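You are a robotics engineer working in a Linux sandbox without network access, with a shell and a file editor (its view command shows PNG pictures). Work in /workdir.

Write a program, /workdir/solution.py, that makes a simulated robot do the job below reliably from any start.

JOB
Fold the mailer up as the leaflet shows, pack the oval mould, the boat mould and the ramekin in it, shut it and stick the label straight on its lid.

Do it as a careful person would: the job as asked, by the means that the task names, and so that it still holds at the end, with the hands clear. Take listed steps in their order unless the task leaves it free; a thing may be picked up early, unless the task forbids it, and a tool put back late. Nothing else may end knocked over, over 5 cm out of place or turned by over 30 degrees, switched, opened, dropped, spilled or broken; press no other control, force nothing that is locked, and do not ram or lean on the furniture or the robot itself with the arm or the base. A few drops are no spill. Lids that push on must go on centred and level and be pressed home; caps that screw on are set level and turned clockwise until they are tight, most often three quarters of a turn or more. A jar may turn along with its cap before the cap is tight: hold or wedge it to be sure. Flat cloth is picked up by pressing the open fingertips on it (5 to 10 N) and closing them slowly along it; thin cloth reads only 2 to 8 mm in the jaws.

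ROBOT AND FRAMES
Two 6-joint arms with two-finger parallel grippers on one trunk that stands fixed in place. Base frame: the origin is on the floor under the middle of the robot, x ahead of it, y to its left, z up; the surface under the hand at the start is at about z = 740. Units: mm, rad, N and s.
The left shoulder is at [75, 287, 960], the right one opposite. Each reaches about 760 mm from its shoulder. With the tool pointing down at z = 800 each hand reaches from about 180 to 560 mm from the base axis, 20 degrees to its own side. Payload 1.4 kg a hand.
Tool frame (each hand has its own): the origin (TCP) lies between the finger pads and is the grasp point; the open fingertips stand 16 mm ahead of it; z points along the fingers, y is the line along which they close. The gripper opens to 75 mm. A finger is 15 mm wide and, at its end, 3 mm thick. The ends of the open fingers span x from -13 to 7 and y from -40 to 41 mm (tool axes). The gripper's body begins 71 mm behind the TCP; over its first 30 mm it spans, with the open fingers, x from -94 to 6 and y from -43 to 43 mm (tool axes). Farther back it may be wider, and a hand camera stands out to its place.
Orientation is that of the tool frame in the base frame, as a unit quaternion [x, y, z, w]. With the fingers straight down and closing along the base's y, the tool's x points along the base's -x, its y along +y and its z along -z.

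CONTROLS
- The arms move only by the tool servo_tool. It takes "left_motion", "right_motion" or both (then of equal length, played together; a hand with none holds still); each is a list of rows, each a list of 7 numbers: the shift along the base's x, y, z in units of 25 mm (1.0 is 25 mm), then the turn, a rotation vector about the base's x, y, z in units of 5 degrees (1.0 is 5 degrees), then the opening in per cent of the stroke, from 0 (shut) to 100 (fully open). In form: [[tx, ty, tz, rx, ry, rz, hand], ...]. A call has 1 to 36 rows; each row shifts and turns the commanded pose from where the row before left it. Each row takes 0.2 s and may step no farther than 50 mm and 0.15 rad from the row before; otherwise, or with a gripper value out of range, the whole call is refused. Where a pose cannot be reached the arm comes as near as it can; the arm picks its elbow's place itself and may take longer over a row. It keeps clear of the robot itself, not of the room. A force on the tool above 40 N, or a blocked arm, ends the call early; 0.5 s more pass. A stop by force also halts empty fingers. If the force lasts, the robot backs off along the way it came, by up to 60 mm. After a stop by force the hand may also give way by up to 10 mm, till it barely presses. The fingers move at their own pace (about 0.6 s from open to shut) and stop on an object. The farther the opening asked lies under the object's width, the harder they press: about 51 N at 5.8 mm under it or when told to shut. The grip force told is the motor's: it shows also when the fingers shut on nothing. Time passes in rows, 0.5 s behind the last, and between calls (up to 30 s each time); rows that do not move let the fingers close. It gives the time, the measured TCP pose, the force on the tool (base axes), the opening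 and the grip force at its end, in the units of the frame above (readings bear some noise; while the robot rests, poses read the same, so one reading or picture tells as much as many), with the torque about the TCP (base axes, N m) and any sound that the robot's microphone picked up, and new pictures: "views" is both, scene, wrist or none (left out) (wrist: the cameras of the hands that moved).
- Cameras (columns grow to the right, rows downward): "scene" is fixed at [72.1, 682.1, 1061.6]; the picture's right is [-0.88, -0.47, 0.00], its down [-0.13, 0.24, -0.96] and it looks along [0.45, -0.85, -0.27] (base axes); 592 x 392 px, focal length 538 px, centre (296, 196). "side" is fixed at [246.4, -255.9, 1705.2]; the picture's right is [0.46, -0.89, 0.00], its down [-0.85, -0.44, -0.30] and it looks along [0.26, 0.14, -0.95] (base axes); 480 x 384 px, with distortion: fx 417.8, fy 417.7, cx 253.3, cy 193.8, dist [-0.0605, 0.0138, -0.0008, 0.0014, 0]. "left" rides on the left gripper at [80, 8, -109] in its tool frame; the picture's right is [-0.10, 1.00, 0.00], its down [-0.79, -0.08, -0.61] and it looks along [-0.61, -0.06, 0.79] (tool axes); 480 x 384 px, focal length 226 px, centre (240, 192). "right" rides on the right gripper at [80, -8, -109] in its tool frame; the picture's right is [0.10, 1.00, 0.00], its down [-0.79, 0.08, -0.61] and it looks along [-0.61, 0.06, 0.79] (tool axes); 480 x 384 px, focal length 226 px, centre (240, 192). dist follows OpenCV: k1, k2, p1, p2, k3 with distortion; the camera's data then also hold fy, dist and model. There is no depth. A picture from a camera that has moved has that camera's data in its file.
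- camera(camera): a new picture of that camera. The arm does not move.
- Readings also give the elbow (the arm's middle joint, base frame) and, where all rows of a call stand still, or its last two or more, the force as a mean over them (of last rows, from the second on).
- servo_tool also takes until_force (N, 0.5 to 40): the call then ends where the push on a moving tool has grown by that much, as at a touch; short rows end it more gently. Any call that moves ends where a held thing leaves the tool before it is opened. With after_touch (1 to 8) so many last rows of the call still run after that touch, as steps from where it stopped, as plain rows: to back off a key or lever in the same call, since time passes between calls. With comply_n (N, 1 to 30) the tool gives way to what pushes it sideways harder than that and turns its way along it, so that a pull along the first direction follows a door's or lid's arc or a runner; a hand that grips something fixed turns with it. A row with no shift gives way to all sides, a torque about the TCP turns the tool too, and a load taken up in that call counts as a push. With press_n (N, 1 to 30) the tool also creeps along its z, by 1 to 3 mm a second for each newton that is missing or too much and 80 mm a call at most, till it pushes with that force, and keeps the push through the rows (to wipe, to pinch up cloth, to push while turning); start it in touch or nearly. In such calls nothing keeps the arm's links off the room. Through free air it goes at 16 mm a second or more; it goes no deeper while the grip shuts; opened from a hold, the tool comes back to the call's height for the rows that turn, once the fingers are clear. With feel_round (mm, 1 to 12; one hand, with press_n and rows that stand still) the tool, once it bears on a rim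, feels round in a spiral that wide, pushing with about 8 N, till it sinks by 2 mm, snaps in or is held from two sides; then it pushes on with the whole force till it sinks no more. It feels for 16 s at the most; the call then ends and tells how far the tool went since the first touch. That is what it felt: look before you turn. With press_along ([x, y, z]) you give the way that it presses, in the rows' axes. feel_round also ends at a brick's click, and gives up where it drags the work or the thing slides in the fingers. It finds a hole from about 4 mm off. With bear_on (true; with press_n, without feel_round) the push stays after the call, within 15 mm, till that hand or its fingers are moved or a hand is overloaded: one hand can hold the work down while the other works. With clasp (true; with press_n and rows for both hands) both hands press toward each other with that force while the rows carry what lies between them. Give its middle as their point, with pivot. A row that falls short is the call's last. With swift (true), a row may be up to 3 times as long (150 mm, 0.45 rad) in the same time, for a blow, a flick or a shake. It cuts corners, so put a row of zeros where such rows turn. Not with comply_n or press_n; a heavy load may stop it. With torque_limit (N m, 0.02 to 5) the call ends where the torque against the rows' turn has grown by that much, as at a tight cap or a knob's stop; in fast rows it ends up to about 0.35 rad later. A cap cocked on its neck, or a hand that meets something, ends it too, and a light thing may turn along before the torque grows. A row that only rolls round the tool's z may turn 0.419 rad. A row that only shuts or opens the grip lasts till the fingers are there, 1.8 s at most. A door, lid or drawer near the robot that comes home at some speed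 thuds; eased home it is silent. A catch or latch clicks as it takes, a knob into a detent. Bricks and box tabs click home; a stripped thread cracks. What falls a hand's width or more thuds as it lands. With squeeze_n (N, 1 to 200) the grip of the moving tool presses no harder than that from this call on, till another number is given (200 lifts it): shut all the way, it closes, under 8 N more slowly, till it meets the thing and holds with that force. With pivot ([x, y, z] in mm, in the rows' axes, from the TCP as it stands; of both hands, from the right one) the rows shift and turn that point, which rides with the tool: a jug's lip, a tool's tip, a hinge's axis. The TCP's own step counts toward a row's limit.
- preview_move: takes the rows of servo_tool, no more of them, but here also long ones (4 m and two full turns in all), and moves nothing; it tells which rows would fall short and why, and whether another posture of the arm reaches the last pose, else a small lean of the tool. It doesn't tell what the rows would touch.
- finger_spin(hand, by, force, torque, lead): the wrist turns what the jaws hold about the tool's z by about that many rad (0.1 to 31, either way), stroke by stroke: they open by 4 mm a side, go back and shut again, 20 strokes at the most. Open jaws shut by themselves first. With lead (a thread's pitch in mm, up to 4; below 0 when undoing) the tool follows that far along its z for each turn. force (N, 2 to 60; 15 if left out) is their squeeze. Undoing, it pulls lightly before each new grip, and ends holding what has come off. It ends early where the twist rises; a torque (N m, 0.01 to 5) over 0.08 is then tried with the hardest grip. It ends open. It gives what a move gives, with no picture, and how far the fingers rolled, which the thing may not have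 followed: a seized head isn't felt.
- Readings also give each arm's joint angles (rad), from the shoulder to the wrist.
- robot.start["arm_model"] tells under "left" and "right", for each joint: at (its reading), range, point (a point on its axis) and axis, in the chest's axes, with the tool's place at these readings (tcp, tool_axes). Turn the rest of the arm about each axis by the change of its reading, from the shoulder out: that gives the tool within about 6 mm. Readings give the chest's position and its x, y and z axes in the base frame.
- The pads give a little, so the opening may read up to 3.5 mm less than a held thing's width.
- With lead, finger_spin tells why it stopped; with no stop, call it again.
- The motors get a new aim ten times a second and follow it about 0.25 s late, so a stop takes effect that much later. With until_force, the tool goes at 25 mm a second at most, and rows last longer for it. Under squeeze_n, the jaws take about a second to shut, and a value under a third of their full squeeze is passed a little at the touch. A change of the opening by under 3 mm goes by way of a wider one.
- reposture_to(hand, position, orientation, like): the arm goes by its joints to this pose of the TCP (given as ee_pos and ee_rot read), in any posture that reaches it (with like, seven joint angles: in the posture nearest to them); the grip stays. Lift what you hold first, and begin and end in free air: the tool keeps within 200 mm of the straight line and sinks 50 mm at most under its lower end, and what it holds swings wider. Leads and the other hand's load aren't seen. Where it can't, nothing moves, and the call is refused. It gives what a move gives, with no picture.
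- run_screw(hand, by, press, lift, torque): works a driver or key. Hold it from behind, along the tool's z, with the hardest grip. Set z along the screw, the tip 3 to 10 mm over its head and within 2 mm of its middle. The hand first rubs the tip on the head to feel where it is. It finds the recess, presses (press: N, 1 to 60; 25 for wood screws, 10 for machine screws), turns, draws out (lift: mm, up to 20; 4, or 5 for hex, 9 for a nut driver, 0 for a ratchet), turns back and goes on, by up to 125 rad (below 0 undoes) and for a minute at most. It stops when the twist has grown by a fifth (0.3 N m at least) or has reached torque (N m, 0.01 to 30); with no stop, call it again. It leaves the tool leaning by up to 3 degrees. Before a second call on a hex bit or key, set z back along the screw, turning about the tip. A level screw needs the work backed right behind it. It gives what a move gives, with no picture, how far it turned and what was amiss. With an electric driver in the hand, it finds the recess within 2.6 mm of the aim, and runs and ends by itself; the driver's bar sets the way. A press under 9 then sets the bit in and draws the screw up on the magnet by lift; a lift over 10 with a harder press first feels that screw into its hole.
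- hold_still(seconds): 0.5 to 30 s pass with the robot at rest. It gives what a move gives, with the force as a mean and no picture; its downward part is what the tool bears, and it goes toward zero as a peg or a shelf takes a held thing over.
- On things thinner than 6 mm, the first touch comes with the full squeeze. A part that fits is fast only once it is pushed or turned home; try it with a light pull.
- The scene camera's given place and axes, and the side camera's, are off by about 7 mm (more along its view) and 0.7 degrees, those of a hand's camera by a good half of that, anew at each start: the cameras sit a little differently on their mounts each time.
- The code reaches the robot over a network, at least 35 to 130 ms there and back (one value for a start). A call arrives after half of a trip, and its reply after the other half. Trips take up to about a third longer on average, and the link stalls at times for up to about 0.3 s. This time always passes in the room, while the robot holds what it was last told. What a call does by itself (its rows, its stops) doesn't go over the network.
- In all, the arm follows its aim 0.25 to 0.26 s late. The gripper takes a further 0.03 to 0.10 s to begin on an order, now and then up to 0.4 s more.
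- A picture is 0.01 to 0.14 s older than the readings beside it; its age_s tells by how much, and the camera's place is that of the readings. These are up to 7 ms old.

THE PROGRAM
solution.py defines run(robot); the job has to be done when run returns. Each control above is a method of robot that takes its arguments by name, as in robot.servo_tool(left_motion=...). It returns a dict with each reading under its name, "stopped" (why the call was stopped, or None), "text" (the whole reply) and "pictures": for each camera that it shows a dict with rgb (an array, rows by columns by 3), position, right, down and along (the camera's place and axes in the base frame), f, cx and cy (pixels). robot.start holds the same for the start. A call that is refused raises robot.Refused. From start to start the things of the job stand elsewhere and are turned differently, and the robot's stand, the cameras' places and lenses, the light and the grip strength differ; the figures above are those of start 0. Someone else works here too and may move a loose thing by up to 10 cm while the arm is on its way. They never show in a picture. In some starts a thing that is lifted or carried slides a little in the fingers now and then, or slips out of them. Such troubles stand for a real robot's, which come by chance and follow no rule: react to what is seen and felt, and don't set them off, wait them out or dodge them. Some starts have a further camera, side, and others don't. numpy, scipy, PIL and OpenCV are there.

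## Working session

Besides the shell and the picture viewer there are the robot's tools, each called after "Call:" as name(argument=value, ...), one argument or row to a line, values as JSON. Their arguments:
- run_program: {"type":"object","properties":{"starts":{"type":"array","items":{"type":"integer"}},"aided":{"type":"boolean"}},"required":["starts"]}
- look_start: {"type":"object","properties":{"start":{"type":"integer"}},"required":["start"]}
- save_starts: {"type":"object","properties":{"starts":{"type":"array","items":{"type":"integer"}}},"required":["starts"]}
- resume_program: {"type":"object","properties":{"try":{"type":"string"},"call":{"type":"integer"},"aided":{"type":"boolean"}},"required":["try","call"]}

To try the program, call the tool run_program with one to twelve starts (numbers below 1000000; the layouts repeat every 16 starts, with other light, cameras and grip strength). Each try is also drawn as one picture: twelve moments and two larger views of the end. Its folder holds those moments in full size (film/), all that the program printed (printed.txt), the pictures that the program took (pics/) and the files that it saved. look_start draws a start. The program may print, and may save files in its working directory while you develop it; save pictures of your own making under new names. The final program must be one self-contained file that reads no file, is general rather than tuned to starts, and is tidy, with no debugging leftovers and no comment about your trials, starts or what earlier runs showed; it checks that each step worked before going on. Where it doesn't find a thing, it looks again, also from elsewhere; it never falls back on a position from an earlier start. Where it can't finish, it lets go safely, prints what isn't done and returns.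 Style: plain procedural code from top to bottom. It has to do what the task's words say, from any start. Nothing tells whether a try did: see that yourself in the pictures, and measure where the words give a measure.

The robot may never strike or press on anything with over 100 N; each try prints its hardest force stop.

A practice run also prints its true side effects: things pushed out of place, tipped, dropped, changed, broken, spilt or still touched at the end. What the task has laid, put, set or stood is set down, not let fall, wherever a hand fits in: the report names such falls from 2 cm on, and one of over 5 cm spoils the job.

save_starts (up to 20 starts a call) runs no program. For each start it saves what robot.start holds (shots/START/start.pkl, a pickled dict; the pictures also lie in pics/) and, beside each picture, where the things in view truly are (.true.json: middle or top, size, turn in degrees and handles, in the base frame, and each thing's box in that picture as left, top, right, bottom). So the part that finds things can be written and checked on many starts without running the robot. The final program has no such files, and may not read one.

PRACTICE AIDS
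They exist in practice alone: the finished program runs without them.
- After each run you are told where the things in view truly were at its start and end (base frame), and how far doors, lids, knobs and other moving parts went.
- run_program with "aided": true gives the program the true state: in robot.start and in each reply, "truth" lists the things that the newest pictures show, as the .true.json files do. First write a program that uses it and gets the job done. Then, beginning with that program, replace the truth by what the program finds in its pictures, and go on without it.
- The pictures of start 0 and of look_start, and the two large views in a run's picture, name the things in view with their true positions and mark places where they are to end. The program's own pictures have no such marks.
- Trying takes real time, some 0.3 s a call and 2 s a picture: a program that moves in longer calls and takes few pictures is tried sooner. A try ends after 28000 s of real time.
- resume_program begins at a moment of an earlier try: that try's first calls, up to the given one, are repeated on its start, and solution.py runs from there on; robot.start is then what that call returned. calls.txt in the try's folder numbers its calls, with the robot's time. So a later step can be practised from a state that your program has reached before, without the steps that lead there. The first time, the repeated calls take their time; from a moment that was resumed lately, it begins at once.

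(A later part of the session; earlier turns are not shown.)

```bash
cd /workdir && cat core.py ops.py
```

```text
import numpy as np
from kin import *
HANDS=('left','right')
OTHER={'left':'right','right':'left'}
KP=np.array([80,80,80,10,10,10.])
BAND=np.radians([[-0.55,-1.7,-1.5,-1.0,-0.75,-0.85],[0.55,1.6,0.9,1.1,0.65,0.8]])
PLAY=np.radians([0.11,0.1,0.05,0.05,0.07,0.03])
FLEX=np.radians([0,0.13,0.1,0.6,0.7,0.2])
LAG=np.array([0,0,0,0.8,0.8,0.8])
TIP=np.array([1,0,16.])
TABLE=740.
S={}
def mark(name): pass
def sag(h,q):
    T,P,A=fk(h,q)
    c=np.array([(P[1]+P[2])/2,(P[2]+P[3])/2,(P[3]+P[4])/2,P[5],T[:3,3]+T[:3,:3]@[-35,0,-90]]); m=np.array([1.2,0.9,0.45,0.35,0.7])*9.81e-3
    tau=[0]+[A[j]@np.cross(m[j-1:]@(c[j-1:]-P[j]),[0,0,-1]) for j in range(1,6)]
    return FLEX*(tau-np.array([0,7,6,0.3,0,0]))
def begin(r):
    for h in HANDS:
        q=six(r,h)
        S[h]=dict(q=q,Tc=readpose(r,h),band=BAND.copy(),way=np.zeros(6),off=np.zeros(6),grip=r[h+'_width'],F=np.zeros(3),unsure=False)
        S[h]['aim']=true_pose(h)
    S['r']=r
def joints(h):
    s=S[h]; return s['q']+s['off']+sag(h,s['q'])
def true_pose(h): return fk(h,joints(h))[0]
def at(T,p): return np.asarray(p,float)@T[:3,:3].T+T[:3,3]
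def tip(h,pt=TIP): return at(true_pose(h),pt)
def tool(az,tilt,roll,p,pt=TIP):
    R=rotv([0,0,np.radians(az)])@rotv([0,np.radians(180-tilt),0])@rotv([0,0,np.radians(roll)])
    return pose(R,np.array(p,float)-R@pt)
def shifted(T,d): return pose(T[:3,:3],T[:3,3]+d)
def raised(T,z): return shifted(T,[0,0,z])
def turned(a): return pose(rotv([0,0,np.radians(a)]),[0,0,0])
def line(T0,T1,step=25,rstep=0.1,pt=TIP):
    a,b=at(T0,pt),at(T1,pt); rv=logr(T1[:3,:3]@T0[:3,:3].T)
    n=int(max(1,np.ceil(np.linalg.norm(b-a)/step),np.ceil(np.linalg.norm(rv)/rstep)))
    out=[]
    for t in np.arange(1,n+1)/n:
        R=rotv(rv*t)@T0[:3,:3]; out.append(pose(R,a+(b-a)*t-R@pt))
    return out
def commands(h,track):
    s=S[h]; q=(s['qd'] if np.any(s['F'][:3]) and 'qd' in s else s['q']).copy(); way=s['way'].copy(); seed=joints(h); out=[]; driven=np.zeros(6,bool); first=q; worst=0
    for T,g,F in track:
        seed,err=ik(h,T,seed)
        worst=max(worst,err)
        qd=seed-s['off']; qd=qd-sag(h,qd); d=qd-q; go=np.abs(d)>np.radians([0.06,0.06,0.08,0.12,0.15,0.3])
        way=np.where(go,np.sign(d),way); q=np.where(go,qd,q); driven|=go
        load=np.zeros(6)
        if np.any(F[:3]):
            Tt,P,A=fk(h,seed); load=(np.cross(A,at(Tt,F[3:6] if len(F)>3 else TIP)-P)@F[:3]+(A@F[6:] if len(F)>6 else 0))/1000/KP
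        lead=np.where(way>0,s['band'][1],np.where(way<0,s['band'][0],0))
        out.append((q+lead+load,g,way,q))
    if worst>3: print('UNREACH',h,round(worst),T[:3,3].round())
    if worst>40: raise RuntimeError('out of reach')
    qs=np.array([first]+[o[3] for o in out]); haste=np.r_[LAG*(qs[2:]-qs[:-2])/2,np.zeros((1,6))]
    over=np.max([np.maximum(o[0]-HI,LO-o[0]) for o in out],0) #dev
    if over.max()>0.02: print('CLIP',h,np.degrees(np.maximum(over,0)).round()) #dev
    return [(np.clip(o[0]+d,LO,HI),*o[1:]) for o,d in zip(out,haste)],driven
def take(r):
    S['r']=r; S.setdefault('heard',[]).extend(w for w in('click','thud') if w in r['text'])
    for h in HANDS: S[h]['q']=six(r,h)-PLAY*S[h]['way']
    if 'leant' in r['text']: print('LEANT',r['text'][max(r['text'].index('leant')-30,0):][:90].replace('\n',' ')) #dev
def rows_for(plan,n):
    """rows of servo_tool that lead through the planned joint commands, and the plan's index for each row"""
    last={h:S[h]['Tc'] for h in plan}; rows={h:[] for h in plan}; index=[]
    for k in range(n):
        Ts={h:fk(h,plan[h][k][0])[0] for h in plan}
        ds={h:np.r_[Ts[h][:3,3]-last[h][:3,3],logr(Ts[h][:3,:3]@last[h][:3,:3].T)] for h in plan}
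        m=int(max(max(np.linalg.norm(d[:3])/49,np.linalg.norm(d[3:])/0.148) for d in ds.values()))+1
        for h,d in ds.items():
            rows[h]+=[[*map(float,d[:3]/m/25),*map(float,np.degrees(d[3:])/m/5),float(np.clip(plan[h][k][1]/0.75,0,100))]]*m
        last=Ts; index+=[k]*m
    return rows,index
def advance(T,rows,short=0):
    """the robot's commanded pose after rows, the last of which fell short by so much"""
    for k,row in enumerate(np.array(rows)):
        if k==len(rows)-1: row=row*max(0,1-short/max(25*np.linalg.norm(row[:3]),0.1))
        T=pose(rotv(np.radians(5*row[3:6]))@T[:3,:3],T[:3,3]+25*row[:3])
    return T
def number_after(text,word): return float(text.split(word)[1].split()[0])
def play(robot,tracks,learn=True,again=3):
    """move the hands together along tracks of (pose, opening, load), and go on after harmless stops"""
    n=max(len(t) for t in tracks.values()); tracks={h:t+t[-1:]*(n-len(t)) for h,t in tracks.items()}; plan={}; driven={}
    for h,t in tracks.items(): plan[h],driven[h]=commands(h,[(T,t[k-1][1] if 0<k<n-1 else w,F) for k,(T,w,F) in enumerate(t)])
    rows,index=rows_for(plan,n)
    for a in range(0,len(index),36):
        r=robot.servo_tool(views='none',**{h+'_motion':rows[h][a:a+36] for h in plan})
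        short={h:text for h in plan for name,text in r.items() if name.startswith(h+' hand out of reach')}; why=r['stopped'] or next(iter(short.values()),'')
        end=min(a+(int(number_after(why,'row ')) if 'row ' in why else 36),len(index)); k=index[end-1]
        for h in plan:
            S[h]['Tc']=advance(S[h]['Tc'],rows[h][a:end],number_after(short[h],'short by ') if h in short else 0)
            S[h].update(way=plan[h][k][2],qd=plan[h][k][3],aim=tracks[h][k][0],grip=tracks[h][k][1],F=tracks[h][k][2],unsure=h in short or S[h]['unsure'])
        anew={h:readpose(r,h) if r['stopped'] else advance(readpose(S['r'],h),rows.get(h,[])[a:end]) for h in HANDS}; take(r)
        gap=lambda h,T:np.linalg.norm(T[:3,3]-r[h+'_ee_pos'])
        gave_way=any(gap(h,S[h]['Tc'])>45>gap(h,anew[h])+20 for h in plan if not np.any(S[h]['F'][:3]))
        if r['stopped'] or gave_way:
            print('STOP',why[:90] or 'gave way'); bearing={h:[(S[h]['aim'],S[h]['grip'],S[h]['F'])] for h in HANDS if h not in plan and np.any(S[h]['F'][:3])}
            for h in HANDS:
                S[h].update(Tc=anew[h],unsure=not r['stopped'])
                if h not in bearing: S[h].update(way=np.zeros(6),aim=true_pose(h),F=np.zeros(3))
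            harmless='left the tool' in why and not any(S[h].get('load') for h in plan)
            if again and harmless: return play(robot,{**bearing,**{h:t[k:]+t[-1:] for h,t in tracks.items()}},False,again-1)
            if again and not r['stopped']: return play(robot,{**bearing,**{h:track(h,[t[k][0]],t[k][1])+t[k:] for h,t in tracks.items()}},False,again-1)
            if again and bearing: play(robot,bearing,again=0)
            return r
        if short:
            print('NOTE',*short,why)
            return play(robot,{h:t[k+1+3*(3-again):]+t[-1:] for h,t in tracks.items()},False,again-1) if again else r
    for h in plan:
        s=S[h]
        if learn and not np.any(s['F'][:3]):
            short=np.clip(s['qd']-s['q'],-0.01,0.01)
            for j in np.flatnonzero(driven[h]): s['band'][int(s['way'][j]>0),j]+=0.6*short[j]
            s['band']=np.clip(s['band'],BAND-0.03,BAND+0.03)
    return r
def fresh(robot,h):
    """have the robot take a known commanded pose again; the hand must be in free air"""
    r=robot.hold_still(seconds=0.5); p=np.array(r[h+'_ee_pos'])+[0,0,15]
    take(robot.reposture_to(hand=h,position=list(p),orientation=list(r[h+'_ee_rot']),like=list(r[h+'_joint angles'])))
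    S[h].update(Tc=pose(readpose(r,h)[:3,:3],p),aim=true_pose(h),way=np.zeros(6),unsure=False)
def track(h,poses,grip=None,F=(0,0,0),step=25,rstep=0.1,still=1,start=None):
    g=S[h]['grip'] if grip is None else grip; T0=S[h]['aim'] if start is None else start; out=[]
    for T in poses: out+=line(T0,T,step,rstep); T0=T
    return [(T,g,np.array(F,float)) for T in out+[T0]*still]
def miss(h): return tip(h)-at(S[h]['aim'],TIP)
def settle(robot,hands,tol=1.2):
    for _ in range(4):
        off=[h for h in hands if np.linalg.norm(miss(h))>tol]
        if not off: break
        play(robot,{h:track(h,[],still=3) for h in off})
def go(robot,h,*poses,tol=None,learn=True,**kw):
    play(robot,{h:track(h,poses,**kw)},learn)
    if tol is not None: settle(robot,[h],tol)
    return S['r']
def lean(h,back,out,spin,p,pt=TIP):
    """tool pose with its point pt at p; the wrist leans toward the robot and to the hand's own side, and spin turns the camera from the robot to that side"""
    s=SIDE[h]; k=np.sin(np.radians(spin))**2; turn=lambda *v:rotv(np.radians(v))
    R=turn(0,-back*k,0)@turn(-out*s,0,0)@turn(0,-back*(1-k),0)@turn(0,0,-spin*s)@np.diag([-1.,1,-1])
    return pose(R,np.array(p,float)-R@pt)
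from cal import *
from dev import P,mark
import dev
def bv(F): return S['box'][:3,:3]@np.array(F,float)
def where(h,pt=TIP): return at(inv(S['box']),tip(h,pt)).round(1)
def A(*names):
    t={dev.short(a['name']):a['now'] for a in dev.R[0].known.values() if 'now' in a}
    new={dev.short(a['name']) for a in dev.R[0].last.get('truth') or []}
    return ' '.join(f"{n}{'=' if n in new else '~'}{t.get(n,'?')}" for n in names)
def key(att,p,w=0,F=(0,0,0)): return np.r_[att,p,w,F].astype(float)
def mv(k,x=0,y=0,z=0,w=0): return k+np.r_[0,0,0,x,y,z,w,0,0,0]
def free(k): return np.r_[k[:7],0,0,0]
def load(k,F): return np.r_[k[:7],F]
def kpose(h,k,side=0):
    s=SIDE[h]; pt=np.array([1,side*s*k[6]/2,16.])
    return S['box']@lean(h,*k[:3],k[3:6]*[1,s,1],pt),k[6],np.r_[bv(k[7:]*[1,s,1]),pt]
def path(h,keys,side=0,step=8,fast=30,still=1):
    T,w,F=kpose(h,keys[0],side); F0=F if np.any(S[h]['F'][:3]) else np.zeros(3)
    out=[(t,w,F0) for t in line(S[h]['aim'],T,fast,0.13)[:-1]]+[(T,w,F)]
    for a,b in zip(keys,keys[1:]):
        n=int(max(1,np.ceil(np.linalg.norm((b-a)[3:6])/step),np.ceil(np.abs(b-a)[:3].max()/6),np.ceil(abs(b-a)[6]/12),np.ceil(np.abs(b-a)[7:].max()/6)))
        out+=[kpose(h,a+(b-a)*t,side) for t in np.arange(1,n+1)/n]
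    return out+out[-1:]*still
def run_keys(robot,h,*keys,tol=None,**kw):
    play(robot,{h:path(h,keys,**kw)})
    if tol: settle(robot,[h],tol)
def cs(a): return np.cos(np.radians(a)),np.sin(np.radians(a))
def press(robot,h,att,p,F=18,w=0,z=3):
    run_keys(robot,h,key(att,[*p,z+45],w),key(att,[*p,z+10],w),step=20,tol=2.5)
    run_keys(robot,h,key(att,[*p,z+10],w),key(att,[*p,z],w),key(att,[*p,z],w,(0,0,-F)),step=5,still=2)
def at_box(h,side=0): return where(h,np.array([1,side*SIDE[h]*S['r'][h+'_width']/2,16.]))*[1,SIDE[h],1]
L,R='left','right'
def true_box():
    a=[a for a in dev.R[0].known.values() if a['name']=='mailer'][0]
    return planar(a['centre'][0],a['centre'][1],a['yaw']+90)
def angles():
    m={'front wall':'front','back wall':'back','lid':'lid','tuck flap':'flap'}
    for s,t in(('left','L'),('right','R')):
        m.update({f'{s} outer wall':'outer'+t,f'{s} wall top':'top'+t,f'{s} inner wall':'inner'+t,f'{s} front ear':'fear'+t,f'{s} back ear':'bear'+t,f'{s} lid wing':'wing'+t})
    return {m[a['name'][7:]]:a['now'] for a in dev.R[0].known.values() if 'now' in a and a['name'][7:] in m}
def sync():
    if 'G' not in S: S['G']=S['box']@inv(true_box())
    S['box']=S['G']@true_box(); S['ang']={'lid':4,**S.get('ang',{}),**angles()}
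def yielding(h,p,n):
    _,P_,A_=fk(h,joints(h)); return ((np.cross(A_,p-P_)@n)**2/KP).sum()/1000
def push(robot,h,keys,N,side,most,slack=4,log=None):
    """follow keys whose last three entries give the way of the load, and adapt the push to how far the tip lags"""
    for a,b in zip(keys,keys[1:]):
        for _ in range(3):
            k=lambda k:np.r_[k[:7],k[7:]*N]
            play(robot,{h:path(h,[k(a),k(b)],side,6)[1:]}); a=b
            T,_,F=kpose(h,b,side); p=tip(h,F[3:]); lag=(at(T,F[3:])-p)@F[:3]
            if log: P(log,b[3:6],at_box(h,side),'N',round(N,1),'lag',round(lag,1))
            N=np.clip(N+0.9*lag/yielding(h,p,F[:3]),0.1,most)
            if lag<slack or N==most: break
    return N
def steer(robot,h,keys,side=0,log=None):
    """follow keys, and add to their load what keeps the fingertip on its way in the box's X and Z; tells whether it kept to it and the other hand kept its hold"""
    extra=np.zeros(3)
    for a,b in zip(keys,keys[1:]):
        if np.linalg.norm(miss(OTHER[h]))>25: return False
        for _ in range(3):
            S[h]['F']=np.zeros(3); play(robot,{h:path(h,[load(k,k[7:]+extra) for k in(a,b)],side,6)[1:]}); a=b
            lag=(b[3:6]-at_box(h,side))[::2]
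            if log: log((b[3:6],extra))
            T,P_,A_=fk(h,joints(h)); J=np.cross(A_,at(T,TIP)-P_)@S['box'][:3,:3:2]
            if np.linalg.norm(lag)>18: return False
            if np.linalg.norm(lag)>1.5: extra[::2]+=np.clip(600*np.linalg.solve(J.T/KP@J,lag),-2,2); extra/=max(1,np.linalg.norm(extra)/8)
            if np.linalg.norm(lag)<3.5: break
    return True
def back_off(robot,h,w,far=90):
    """stop pushing, open the fingers and draw them back along their length"""
    T=S[h]['aim']=true_pose(h); go(robot,h,T,grip=w,still=3,learn=False); go(robot,h,shifted(T,-far*T[:3,2]),step=15)
def spot(name,x,y,off,**ang):
    """a point beside a panel, given as on the flat blank, and the panel's inward normal"""
    T=frames(ang)[IDX[name]]; return at(T,[x,y,THICK/2+off]),T[:3,2]
def ramp(t,ts,vs): return np.interp(t,ts,vs)
def trace(robot,h,tr,n=2,names=(),side=0):
    for i in range(0,len(tr),n):
        play(robot,{h:tr[i:i+n]}); T,_,F=tr[i:i+n][-1]
        P(' tr',(at(inv(S['box'])@T,F[3:] if len(F)>3 else TIP)*[1,SIDE[h],1]),at_box(h,side),A(*names))
def jaw(robot,h,w,**opts):
    r=robot.servo_tool(**{h+'_motion':[[0,0,0,0,0,0,float(w/0.75)]]},**opts); S[h]['grip']=w; take(r)
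    return r[h+'_width'],r[h+'_grip_force']
```

```bash
cd /workdir && cat room.py job.py lid.py; cat t45.py
```

```text
from find import *
def box_gap(p,centre,half):
    d=np.abs(p-centre)-half; return np.linalg.norm(np.maximum(d,0),axis=-1)+np.minimum(d.max(-1),0)
def balls(h,q,w):
    """centres and radii of balls that stand for the arm; the first six are the fingers' ends"""
    T,P,A=fk(h,q); both=lambda p:[[x,s*y,z,r] for x,y,z,r in p for s in(1,-1)]
    hand=np.array(both([(1,w/2+1,14,3),(-6,w/2+2,-3,9),(-6,w/2+5,-22,12),(-24,w/2+3,-22,11),(-45,w/2+10,-45,16),(-82,w/2+14,-56,14),(-6,w/2+14,-52,14)])+both([(x,34,z,14) for x in(-82,-44,-6) for z in(-74,-90)])
        +[[88,8*SIDE[h],-118,23],[45,4*SIDE[h],-118,8],[-44,0,-135,32],[-44,0,-175,32]]+S[h].get('load',[]))
    arm=[P[4],P[4]+A[4]*SIDE[h]*35,P[4]+A[4]*SIDE[h]*68,P[3]+A[3]*12,P[3]-A[3]*12,*[P[3]+(P[2]-P[3])*t for t in(0.25,0.5,0.75,1)]]
    return np.r_[at(T,hand[:,:3]),arm],np.r_[hand[:,3],[38]*len(arm)]
def room_gap(h,q,w,spare=0,parts=False):
    """the arm's least distance from all that stands about; the first balls may be spared the table"""
    c,r=balls(h,q,w); p=at(inv(S['table']),c); gaps=dict(stand=box_gap(c,[0,0,821],[165,435,39])-r,wall=p[:,1]+15-r,table=(box_gap(p,[500,500,-15],[500,500,15])-r)[spare:])
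    gaps['leaflet']=np.maximum((398+0.45*p[:,2]-p[:,0])*0.9,p[:,1]-634)-r; gaps['neighbour']=np.max([803-p[:,1],on_grid(S['bare'],c)-5,p[:,2]-30],0)-r
    for name,B in S.get('moulds',{}).items():
        a,b,height=MOULDS[name][:3]
        if name!=S.get('wanted'): gaps[name]=box_gap(at(inv(B),c),0,[a-12,b-12,height-12])-12-r
    if S.get('standing'): p=at(inv(S['box']),c); gaps['box']=box_gap(p,[0,0,30],[55,90,31])-r
    if S.get('standing') and not S['ang'].get('lid'): gaps['lid']=box_gap(p,[54,0,135],[10,125,78])-r
    if 'label' in S: p=at(inv(S['label']),c); gaps['feeder']=np.minimum(box_gap(p,[45,0,-38],[59,60,38]),box_gap(p,0,[41,29,3]))-r
    return {k:round(float(g.min())) for k,g in gaps.items()} if parts else min(g.min() for g in gaps.values())
def arms_gap(h,q,w,other):
    c,r=balls(h,q,w); return (np.linalg.norm(c[:,None]-other[0],axis=-1)-r[:,None]-other[1]).min()-25
def reach(h,T,seed=None):
    """joint angles for a pose with some travel to spare, or None"""
    for q in ([seed] if seed is not None else [])+[[0.3,0.4,1.0,0.7,1.57,j] for j in(0,1.4,-1.4)]:
        q,e=ik(h,T,q,30)
        if e<0.5:
            read=q-S[h]['off']; return q if np.all((read>LO+0.04)&(read<HI-0.04)) and q[2]>0.42 else None
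def margin(h,poses,w):
    least=1e3; q=None
    for T in poses:
        q=reach(h,T,q)
        if q is None: return -1e3
        least=min(least,room_gap(h,q,w,6))
    return least
def between(h,q0,q1):
    n=int(max(np.abs(q1-q0).max()/0.13,np.linalg.norm((fk(h,q0)[0]-fk(h,q1)[0])[:3,3])/35))+1
    return [q0+(q1-q0)*k/n for k in range(1,n+1)]
DETOURS=sorted(([x,y,z] for x in(0,-50,50,-110,110) for y in(0,-60,60,-130,130) for z in(0,25,60,110,170)),key=np.linalg.norm)
def swing(h,T,grip=None):
    """rows that lead to a pose by turning all joints evenly, with the least detour that keeps the arm clear"""
    w=S[h]['grip'] if grip is None else grip; q0=ik(h,S[h]['aim'],joints(h))[0]; q1=reach(h,T,q0); q1=ik(h,T,q0)[0] if q1 is None else q1
    other=balls(OTHER[h],joints(OTHER[h]),S[OTHER[h]]['grip']); gap=lambda q:min(room_gap(h,q,w),arms_gap(h,q,w,other))
    ends=[(q,gap(q)-3) for q in(q0,q1)]; middle=(q0+q1)/2; best=(-1e9,None)
    for d in DETOURS:
        via=np.clip(ik(h,shifted(fk(h,middle)[0],d),middle,6)[0],LO+0.1,HI-0.1); way=between(h,q0,via)+between(h,via,q1); least=1e9
        for q in way:
            least=min(least,gap(q)-min(18,*[g+20*np.abs(q-end).max() for end,g in ends]))
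            if least<best[0]: break
        best=max(best,(least,way),key=lambda b:b[0])
        if least>0: break
    print('swing',h,d,round(best[0]),[round(g) for _,g in ends])
    return [(fk(h,q)[0],w,np.zeros(3)) for q in best[1]+[q1]]
def travel(robot,h,T,grip=None):
    r=play(robot,{h:swing(h,T,grip)})
    if S[h].get('unsure') and tip(h)[2]>TABLE+110 and not S[h].get('load'): fresh(robot,h); r=go(robot,h,T)
    return r
from label import *
STEPS=[(prepare,'finding the things'),(prefold,'bending the front wall'),(fold_walls,'front and back wall'),(fold_ears,'the four ears'),(fold_sides,'the side walls'),(pack_moulds,'packing'),(fold_wings,"the lid's wings"),(shut_lid,'shutting the lid'),(stick_label,'the label')]
def let_go(robot):
    for h in HANDS:
        if S[h].get('load'): travel(robot,h,raised(S[h]['taken'],35)); go(robot,h,S[h]['taken'],step=5,learn=False); release(robot,h,PINCH)
        elif tip(h)[2]<TABLE+170: back_off(robot,h,max(S[h]['grip'],25))
def withdraw(robot):
    for h in HANDS:
        if 'table' in S: travel(robot,h,rest(h))
def run(robot):
    S.clear(); begin(robot.start)
    for k,(step,_) in enumerate(STEPS):
        try: step(robot); mark('_'+step.__name__)
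        except (RuntimeError,np.linalg.LinAlgError,robot.Refused) as trouble:
            report(f"Stopped: {trouble}. Not done: {', '.join(name for _,name in STEPS[k:])}.")
            print(__import__('traceback').format_exc())
            with suppress(RuntimeError,robot.Refused): let_go(robot)
            break
    else: report('The mailer is folded, packed, shut and labelled.')
    with suppress(RuntimeError,robot.Refused): withdraw(robot)
def report(text): print('REPORT',text)
from contextlib import suppress
from steps import *
def lidpt(lam,r,d,y):
    """a point r along the lid from its crease and d in front of it, the lid being tipped forward by lam"""
    c,s=cs(lam); return np.array([53-r*s-d*c,y,59.1+r*c-d*s])
def steady(o,down,F=np.zeros(3),p=np.zeros(3)):
    """a row that keeps a holding hand where it took hold, bearing down and taking up the other hand's force F at p"""
    T=S[o]['held']; return [(T,0,np.r_[[0,0,-down]-F,TIP,np.cross(p-at(T,TIP),-F)])]
def take_lid(robot,o):
    """the box's frame follows this hand from now on, as if the lid that it pinches stood upright"""
    p=at_box(o); S['box']=S['box']@shifted(np.eye(4),[p[0]+S['r'][o+'_width']/2-53.7,0,0])
    anchor(o); S[o].update(rel=inv(S[o]['held'])@S['box'],way=np.zeros(6),F=np.zeros(3)); play(robot,{o:steady(o,4)})
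def creep(robot,h,keyat,hinge,first,last,N):
    """bend a panel of the lid step by step with one fingertip, pushing as hard as it takes"""
    o=OTHER[h]; grid=np.linspace(first,last+30,30)
    bearing=lambda p:np.degrees(np.arctan2(-(p-hinge)[0],(p-hinge)[1]))%360
    table=np.unwrap([bearing(keyat(t)[3:6]) for t in grid],period=360); table-=360*(table[0]>180); goal=first
    for i in range(24):
        S['box']=true_pose(o)@S[o]['rel']; p=at_box(h,-1); a=np.interp((bearing(p)+90)%360-90,table,grid)
        P('creep',round(a),'r',round(np.hypot(*(p-hinge)[:2])),'N',round(N,1),p,A(h[0].upper()+'wing','lid'))
        if a>last-5 and goal==last: return
        if i: N=np.clip(N+np.clip((goal-a-4)/8,-1,1),2.5,9)
        goal=min(a+20,last); S[h]['F']=np.zeros(3); tr=[kpose(h,load(keyat(t),keyat(t)[7:]*N),-1) for t in((a+goal)/2,goal,goal)]
        play(robot,{h:tr,o:[steady(o,4,0.8*F[:3]*[1,1,0],at(T,F[3:]))[0] for T,_,F in tr]})
    raise RuntimeError('a wing of the lid does not bend')
def wingkey(w):
    c,s=cs(w); r=ramp(w,[100,150],[36,33]); d=r*s-ramp(w,[0,45,90,135],[8,6,3,1.5])*c; y=77+r*c+ramp(w,[0,90,150],[0,4,2])*s
    gap=ramp(w,[50,85],[0,d+8]) if w<85 else d+ramp(w,[85,150,175],[8,4,-4])
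    return key((0,ramp(w,[80,150],[55,74]),90),lidpt(0,47,d,y),max(gap,0),(-c,-s,0))
def bend_wing(robot,h):
    k=free(wingkey(-28)); o=OTHER[h]
    run_keys(robot,h,key((5,45,80),[30,190,150]),mv(k,0,45,25),k,side=-1,step=20,tol=3); P('at',at_box(h,-1))
    run_keys(robot,h,k,free(wingkey(5)),side=-1)
    creep(robot,h,wingkey,lidpt(0,47,0,77),0,145,2.5)
    play(robot,{h:path(h,[load(wingkey(w),wingkey(w)[7:]*N) for w,N in((145,3),(160,2),(175,0))],side=-1,still=2),o:steady(o,4)}); P('flat',S['r'][h+'_width'],at_box(h))
    run_keys(robot,h,*[free(wingkey(w)) for w in(175,150,120,100)],mv(free(wingkey(100)),0,60,25),side=-1,step=15); P('off',W())
TOP=key((2,35,90),lidpt(0,84,0,42))
def grip_top(robot,h):
    for _ in range(3):
        run_keys(robot,h,key((5,40,70),[30,170,210],60),mv(TOP,0,55,80,60),mv(TOP,w=60),step=20,tol=3)
        run_keys(robot,h,mv(TOP,w=60),mv(TOP,w=15),TOP,still=3); P('top',at_box(h),S['r'][h+'_width'],W())
        if on_card(h): return
        ungrip_top(robot,h); observe(robot,h)
    raise RuntimeError('the fingers miss the lid')
def ungrip_top(robot,h):
    k=np.r_[TOP[:3],at_box(h),0,0,0,0]
    run_keys(robot,h,k,mv(k,w=30),mv(k,0,55,80,30),key((5,40,70),[20,170,210],30),step=25)
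def flappt(lam,f,rho,off,y):
    c,s=cs(f); return lidpt(lam,100.9+rho*c+off*s,rho*s-off*c,y)
def twistkey(lam,f,w=0,rho=14): return key((lam+f,25,90),flappt(lam,f,rho,0,25),w)
def twist_flap(robot,h):
    log=lambda n:P(n,at_box(h),S['r'][h+'_width'],A('flap','lid','back','Lwing','Rwing'))
    f=S['ang'].get('flap',0)
    run_keys(robot,h,mv(twistkey(0,f,50,70),y=35),twistkey(0,f,50),step=20,tol=2)
    run_keys(robot,h,twistkey(0,f,50),twistkey(0,f,15),twistkey(0,f),still=3); log('pinch')
    for a,b in(((0,f),(-15,55+f/2)),((-15,55+f/2),(-35,114))):
        run_keys(robot,h,load(twistkey(*a),(0,0,-2)),load(twistkey(*b),(0,0,-2)),still=4); log(b)
    run_keys(robot,h,twistkey(-35,114),twistkey(-24,88),twistkey(-8,61)); log('back')
    run_keys(robot,h,twistkey(-8,61),twistkey(-8,61,30),mv(twistkey(-8,61,30,75),y=28),step=15); log('off')
def rearkey(lam,r,back,w,n=0,N=0,f=0):
    c,s=cs(lam+f); cl,sl=cs(lam)
    return key((back,38,90),lidpt(lam,r,-1.5,-12)+[ramp(lam,[0,40],[4,0]),0,0],w,(-N*c-n*cl,0,-N*s-n*sl))
def roofkey(lam,f,n=0):
    r=ramp(f,[60,90,116],[85,80,72]); d=lidpt(lam,r,-1.5,0)-flappt(lam,f,36,1.5,0); N=max(f-58,0)*0.045
    return rearkey(lam,r,np.degrees(np.arctan2(d[2],d[0])),np.linalg.norm(d),(n*85-N*(36+101*cs(f)[0]))/r,N,f)
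def shut(robot,h):
    """tip the lid forward with one finger, curl the flap in with the other and press the lid home; tells whether nothing was in the way"""
    log=lambda n:P(n,at_box(h,1),at_box(h,-1),S['r'][h+'_width'],A('flap','lid','back'),at_box(OTHER[h],-1))
    k=rearkey(-24,85,0,75)
    run_keys(robot,h,mv(k,0,55,70),mv(k,0,15,25),k,side=1,step=15,tol=2); log('at')
    run_keys(robot,h,k,rearkey(5,85,-5,75,1),side=1); log('on')
    n=min(2.5,push(robot,h,[rearkey(lam,85,ramp(lam,[5,42],[-5,-18]),75,1) for lam in(5,24,42)],1.5,side=1,most=4.5,slack=5,log='tip')); log(n)
    curl=[rearkey(42,85,-18,75,n),rearkey(42,85,-18,48,n)]+[roofkey(lam,f,n) for lam,f in((42,60),(43,76),(45,92),(48,106),(52,116),(59,116),(67,112))]
    if at_box(h,1)[0]>5 or not steer(robot,h,curl,1,log=log): back_off(robot,h,75); return False
    keys=[roofkey(67,112,n),rearkey(71,70,15,45,n+1),rearkey(78,70,-8,50,n+2),rearkey(93,72,-15,50,9)]
    for a,b in zip(keys,keys[1:]): run_keys(robot,h,a,b,side=1,step=6); log(b[3:6])
    run_keys(robot,h,rearkey(85,72,-15,50),rearkey(60,72,-10,50),key((10,45,90),[-10,130,170],40),side=1,step=15); log('left')
    return True
STRIP=key((10,45,0),[0,82,64],9.5)
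def hold_strip(robot,h,x=0):
    """bear down on top of a side wall, which the lower fingertip first finds by pushing the box a little"""
    feel=key(STRIP[:3],[x,85,50],30); k=mv(STRIP,x); over=mv(k,0,6.5,11)
    for _ in range(3):
        locate(robot,h,60 if S['ang'].get('lid',0)<10 else 300); run_keys(robot,h,key((15,40,0),[-20,170,150],30),mv(feel,0,45,40),mv(feel,y=18),side=1,step=20,tol=1.5)
        run_keys(robot,h,mv(feel,y=18),load(feel,(0,-1,0)),side=1,step=4,still=2); P('felt',at_box(h,1))
        S['box']=shifted(S['box'],bv([0,SIDE[h]*(at_box(h,1)[1]-89.7),0]))
        run_keys(robot,h,mv(over,0,0,2,20),mv(over,0,4,4),over,side=-1,still=2,tol=1); P('over',at_box(h,-1),S['r'][h+'_width'])
        run_keys(robot,h,over,k,load(k,(0,-1,-4)),load(k,(0,-2,-10)),side=-1,step=4,still=2); P('strip',at_box(h,-1),S['r'][h+'_width'])
        if 55<at_box(h,-1)[2]<69 and at_box(h,-1)[1]<88:
            k[3:6]=at_box(h,-1); run_keys(robot,h,load(k,(0,-2,-10)),load(k,(0,-2.5,-24)),side=-1,still=2); P('strip',at_box(h,-1),S['r'][h+'_ft_force'])
            if at_box(h,-1)[2]>50 and not S['r']['stopped']: return
        let_strip(robot,h); k=mv(STRIP,x)
    raise RuntimeError('the box cannot be held down')
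def let_strip(robot,h):
    k=np.r_[STRIP[:3],at_box(h,-1),STRIP[6:]]
    run_keys(robot,h,load(k,(0,0,-10)),mv(k,z=4),mv(k,0,10,20),mv(STRIP,0,60,60),side=-1,step=20); run_keys(robot,h,OUT)
def fold_wing(robot,h):
    """fold a wing of the lid, which the other hand holds"""
    observe(robot,h)
    for _ in range(3):
        take_lid(robot,OTHER[h]); bend_wing(robot,h)
        if observe(robot,h,**{'wing'+h[0].upper():93})<15: mark('wing'+h[0].upper()); return
    raise RuntimeError('a wing of the lid does not stay in')
def fold_wings(robot):
    locate(robot,R); grip_top(robot,R); fold_wing(robot,L)
    ungrip_top(robot,R); run_keys(robot,R,OUT); locate(robot,L); grip_top(robot,L); fold_wing(robot,R); ungrip_top(robot,L)
OVER=key((10,35,80),[45,150,235],50)
def bend_flap(robot,h):
    """bend the tuck flap till it stays at about sixty degrees"""
    for _ in range(3):
        run_keys(robot,h,OUT,OVER,step=25); twist_flap(robot,h); run_keys(robot,h,key((30,30,80),[-40,150,220]),step=25); short=observe(robot,h,flap=58)
        if short<25: mark('flap'); return
        S['ang']['flap']=max(58-short,0)
    raise RuntimeError('the tuck flap does not stay bent')
def reopen(robot,h):
    """push a lid that has sprung half open back till it stands upright"""
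    spot=lambda x,z,y=-12:key((0,38,90),[x,y,z])
    run_keys(robot,h,OUT,spot(-105,160,130),spot(-105,160),spot(-105,82),step=20)
    run_keys(robot,h,spot(-105,82),spot(-70,85),*[load(spot(*p),(1.5,0,0)) for p in((-35,110),(5,135),(42,150))],step=10); P('reopened',at_box(h),A('flap','lid','back'))
    run_keys(robot,h,spot(42,150),spot(-35,150),spot(-35,160,130),OUT,step=20); S['ang']['lid']=0; P('off',A('flap','lid','back'))
def gaping():
    """tells whether the moulds show within the outline of the shut box in the latest view of it"""
    v=tinted(S['view']); _,_,ang,C=S['fit']
    return v['grey'][cv2.erode(silhouette(C,ang),np.ones((7,7)))>v['mask']].mean()>0.015
def stays_shut(robot):
    """tells whether the lid is home, if need be after another push"""
    for h in(R,L,R,L):
        short=observe(robot,h,lid=90,flap=90,wingL=90,wingR=90,back=88)
        if gaping(): return False
        if short<12: return True
        above=key((10,35,90),[-30,0,150]); run_keys(robot,h,OUT,above,step=25); press(robot,h,above[:3],above[3:5],10,z=60); run_keys(robot,h,mv(above,z=-80),above,OUT,step=25)
    return False
def shut_lid(robot):
    for again,x in enumerate((0,-14,0,-22)):
        hold_strip(robot,L,x); observe(robot,R); mark('strip')
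        if again: reopen(robot,R)
        bend_flap(robot,R); run_keys(robot,R,OUT,mv(OVER,35,w=25),step=25); pressed=shut(robot,R); let_strip(robot,L)
        if pressed and stays_shut(robot): mark('shut'); return
        S['ang'].update(lid=55 if pressed else 20,flap=50)
    raise RuntimeError('the lid does not stay shut')
import glob,pickle
from job import *
def pp(B,x,z,az,y=0):
    Rm=rotv([0,np.radians(36),0])@tool(az,90,-90,[0,0,0])[:3,:3]; return B@pose(Rm,np.array([x,y,z])-Rm@TIP)
import kin
HI0=HI.copy(); LO0=LO.copy(); kin.HI+=0.5; kin.LO-=0.5
def marg(T):
    q=ik(R,T,[0.3,0.4,1.0,0.7,1.57,1.4])[0]; q2=ik(R,T,[0.3,0.4,1.0,0.7,1.57,-1.4]); q=q2[0] if q2[1]<1 else q
    r=q-S[R]['off']; m=np.degrees(np.minimum(HI0-r,r-LO0)); return f'{m.min():4.0f}j{m.argmin()+1}',q
for f in sorted(glob.glob('runs/108*/mark__shut_lid.pkl')):
    S.clear(); S.update(pickle.load(open(f,'rb'))[1]); B=S['box']
    arc=lambda B,a,az:raised(pp(B@shifted(np.eye(4),[0,-17.5,61]),26-57*cs(a)[0],57*cs(a)[1]+6,az),14*(a>30))
    print(f[14:16],B[:2,3].round(),round(heading(B)),np.degrees(S[R]['off']).round(),'| az',*[marg(arc(B,38,az))[0] for az in(-20,-30,-40)],'| low',marg(arc(B,4,-30))[0],'| x+20',marg(arc(shifted(B,[20,0,0]),38,-30))[0],'y-20',marg(arc(shifted(B,[0,-20,0]),38,-30))[0],'turn+8',marg(arc(B@turned(8),38,-30))[0],'| feeder',*[(marg(pp(S['label'],-29,4,az))[0],round(room_gap(R,marg(pp(S['label'],-29,4,az))[1],0,6,True)['wall'])) for az in(-20,-30)])
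print(np.degrees(marg(arc(B,38,-30))[1]))
```

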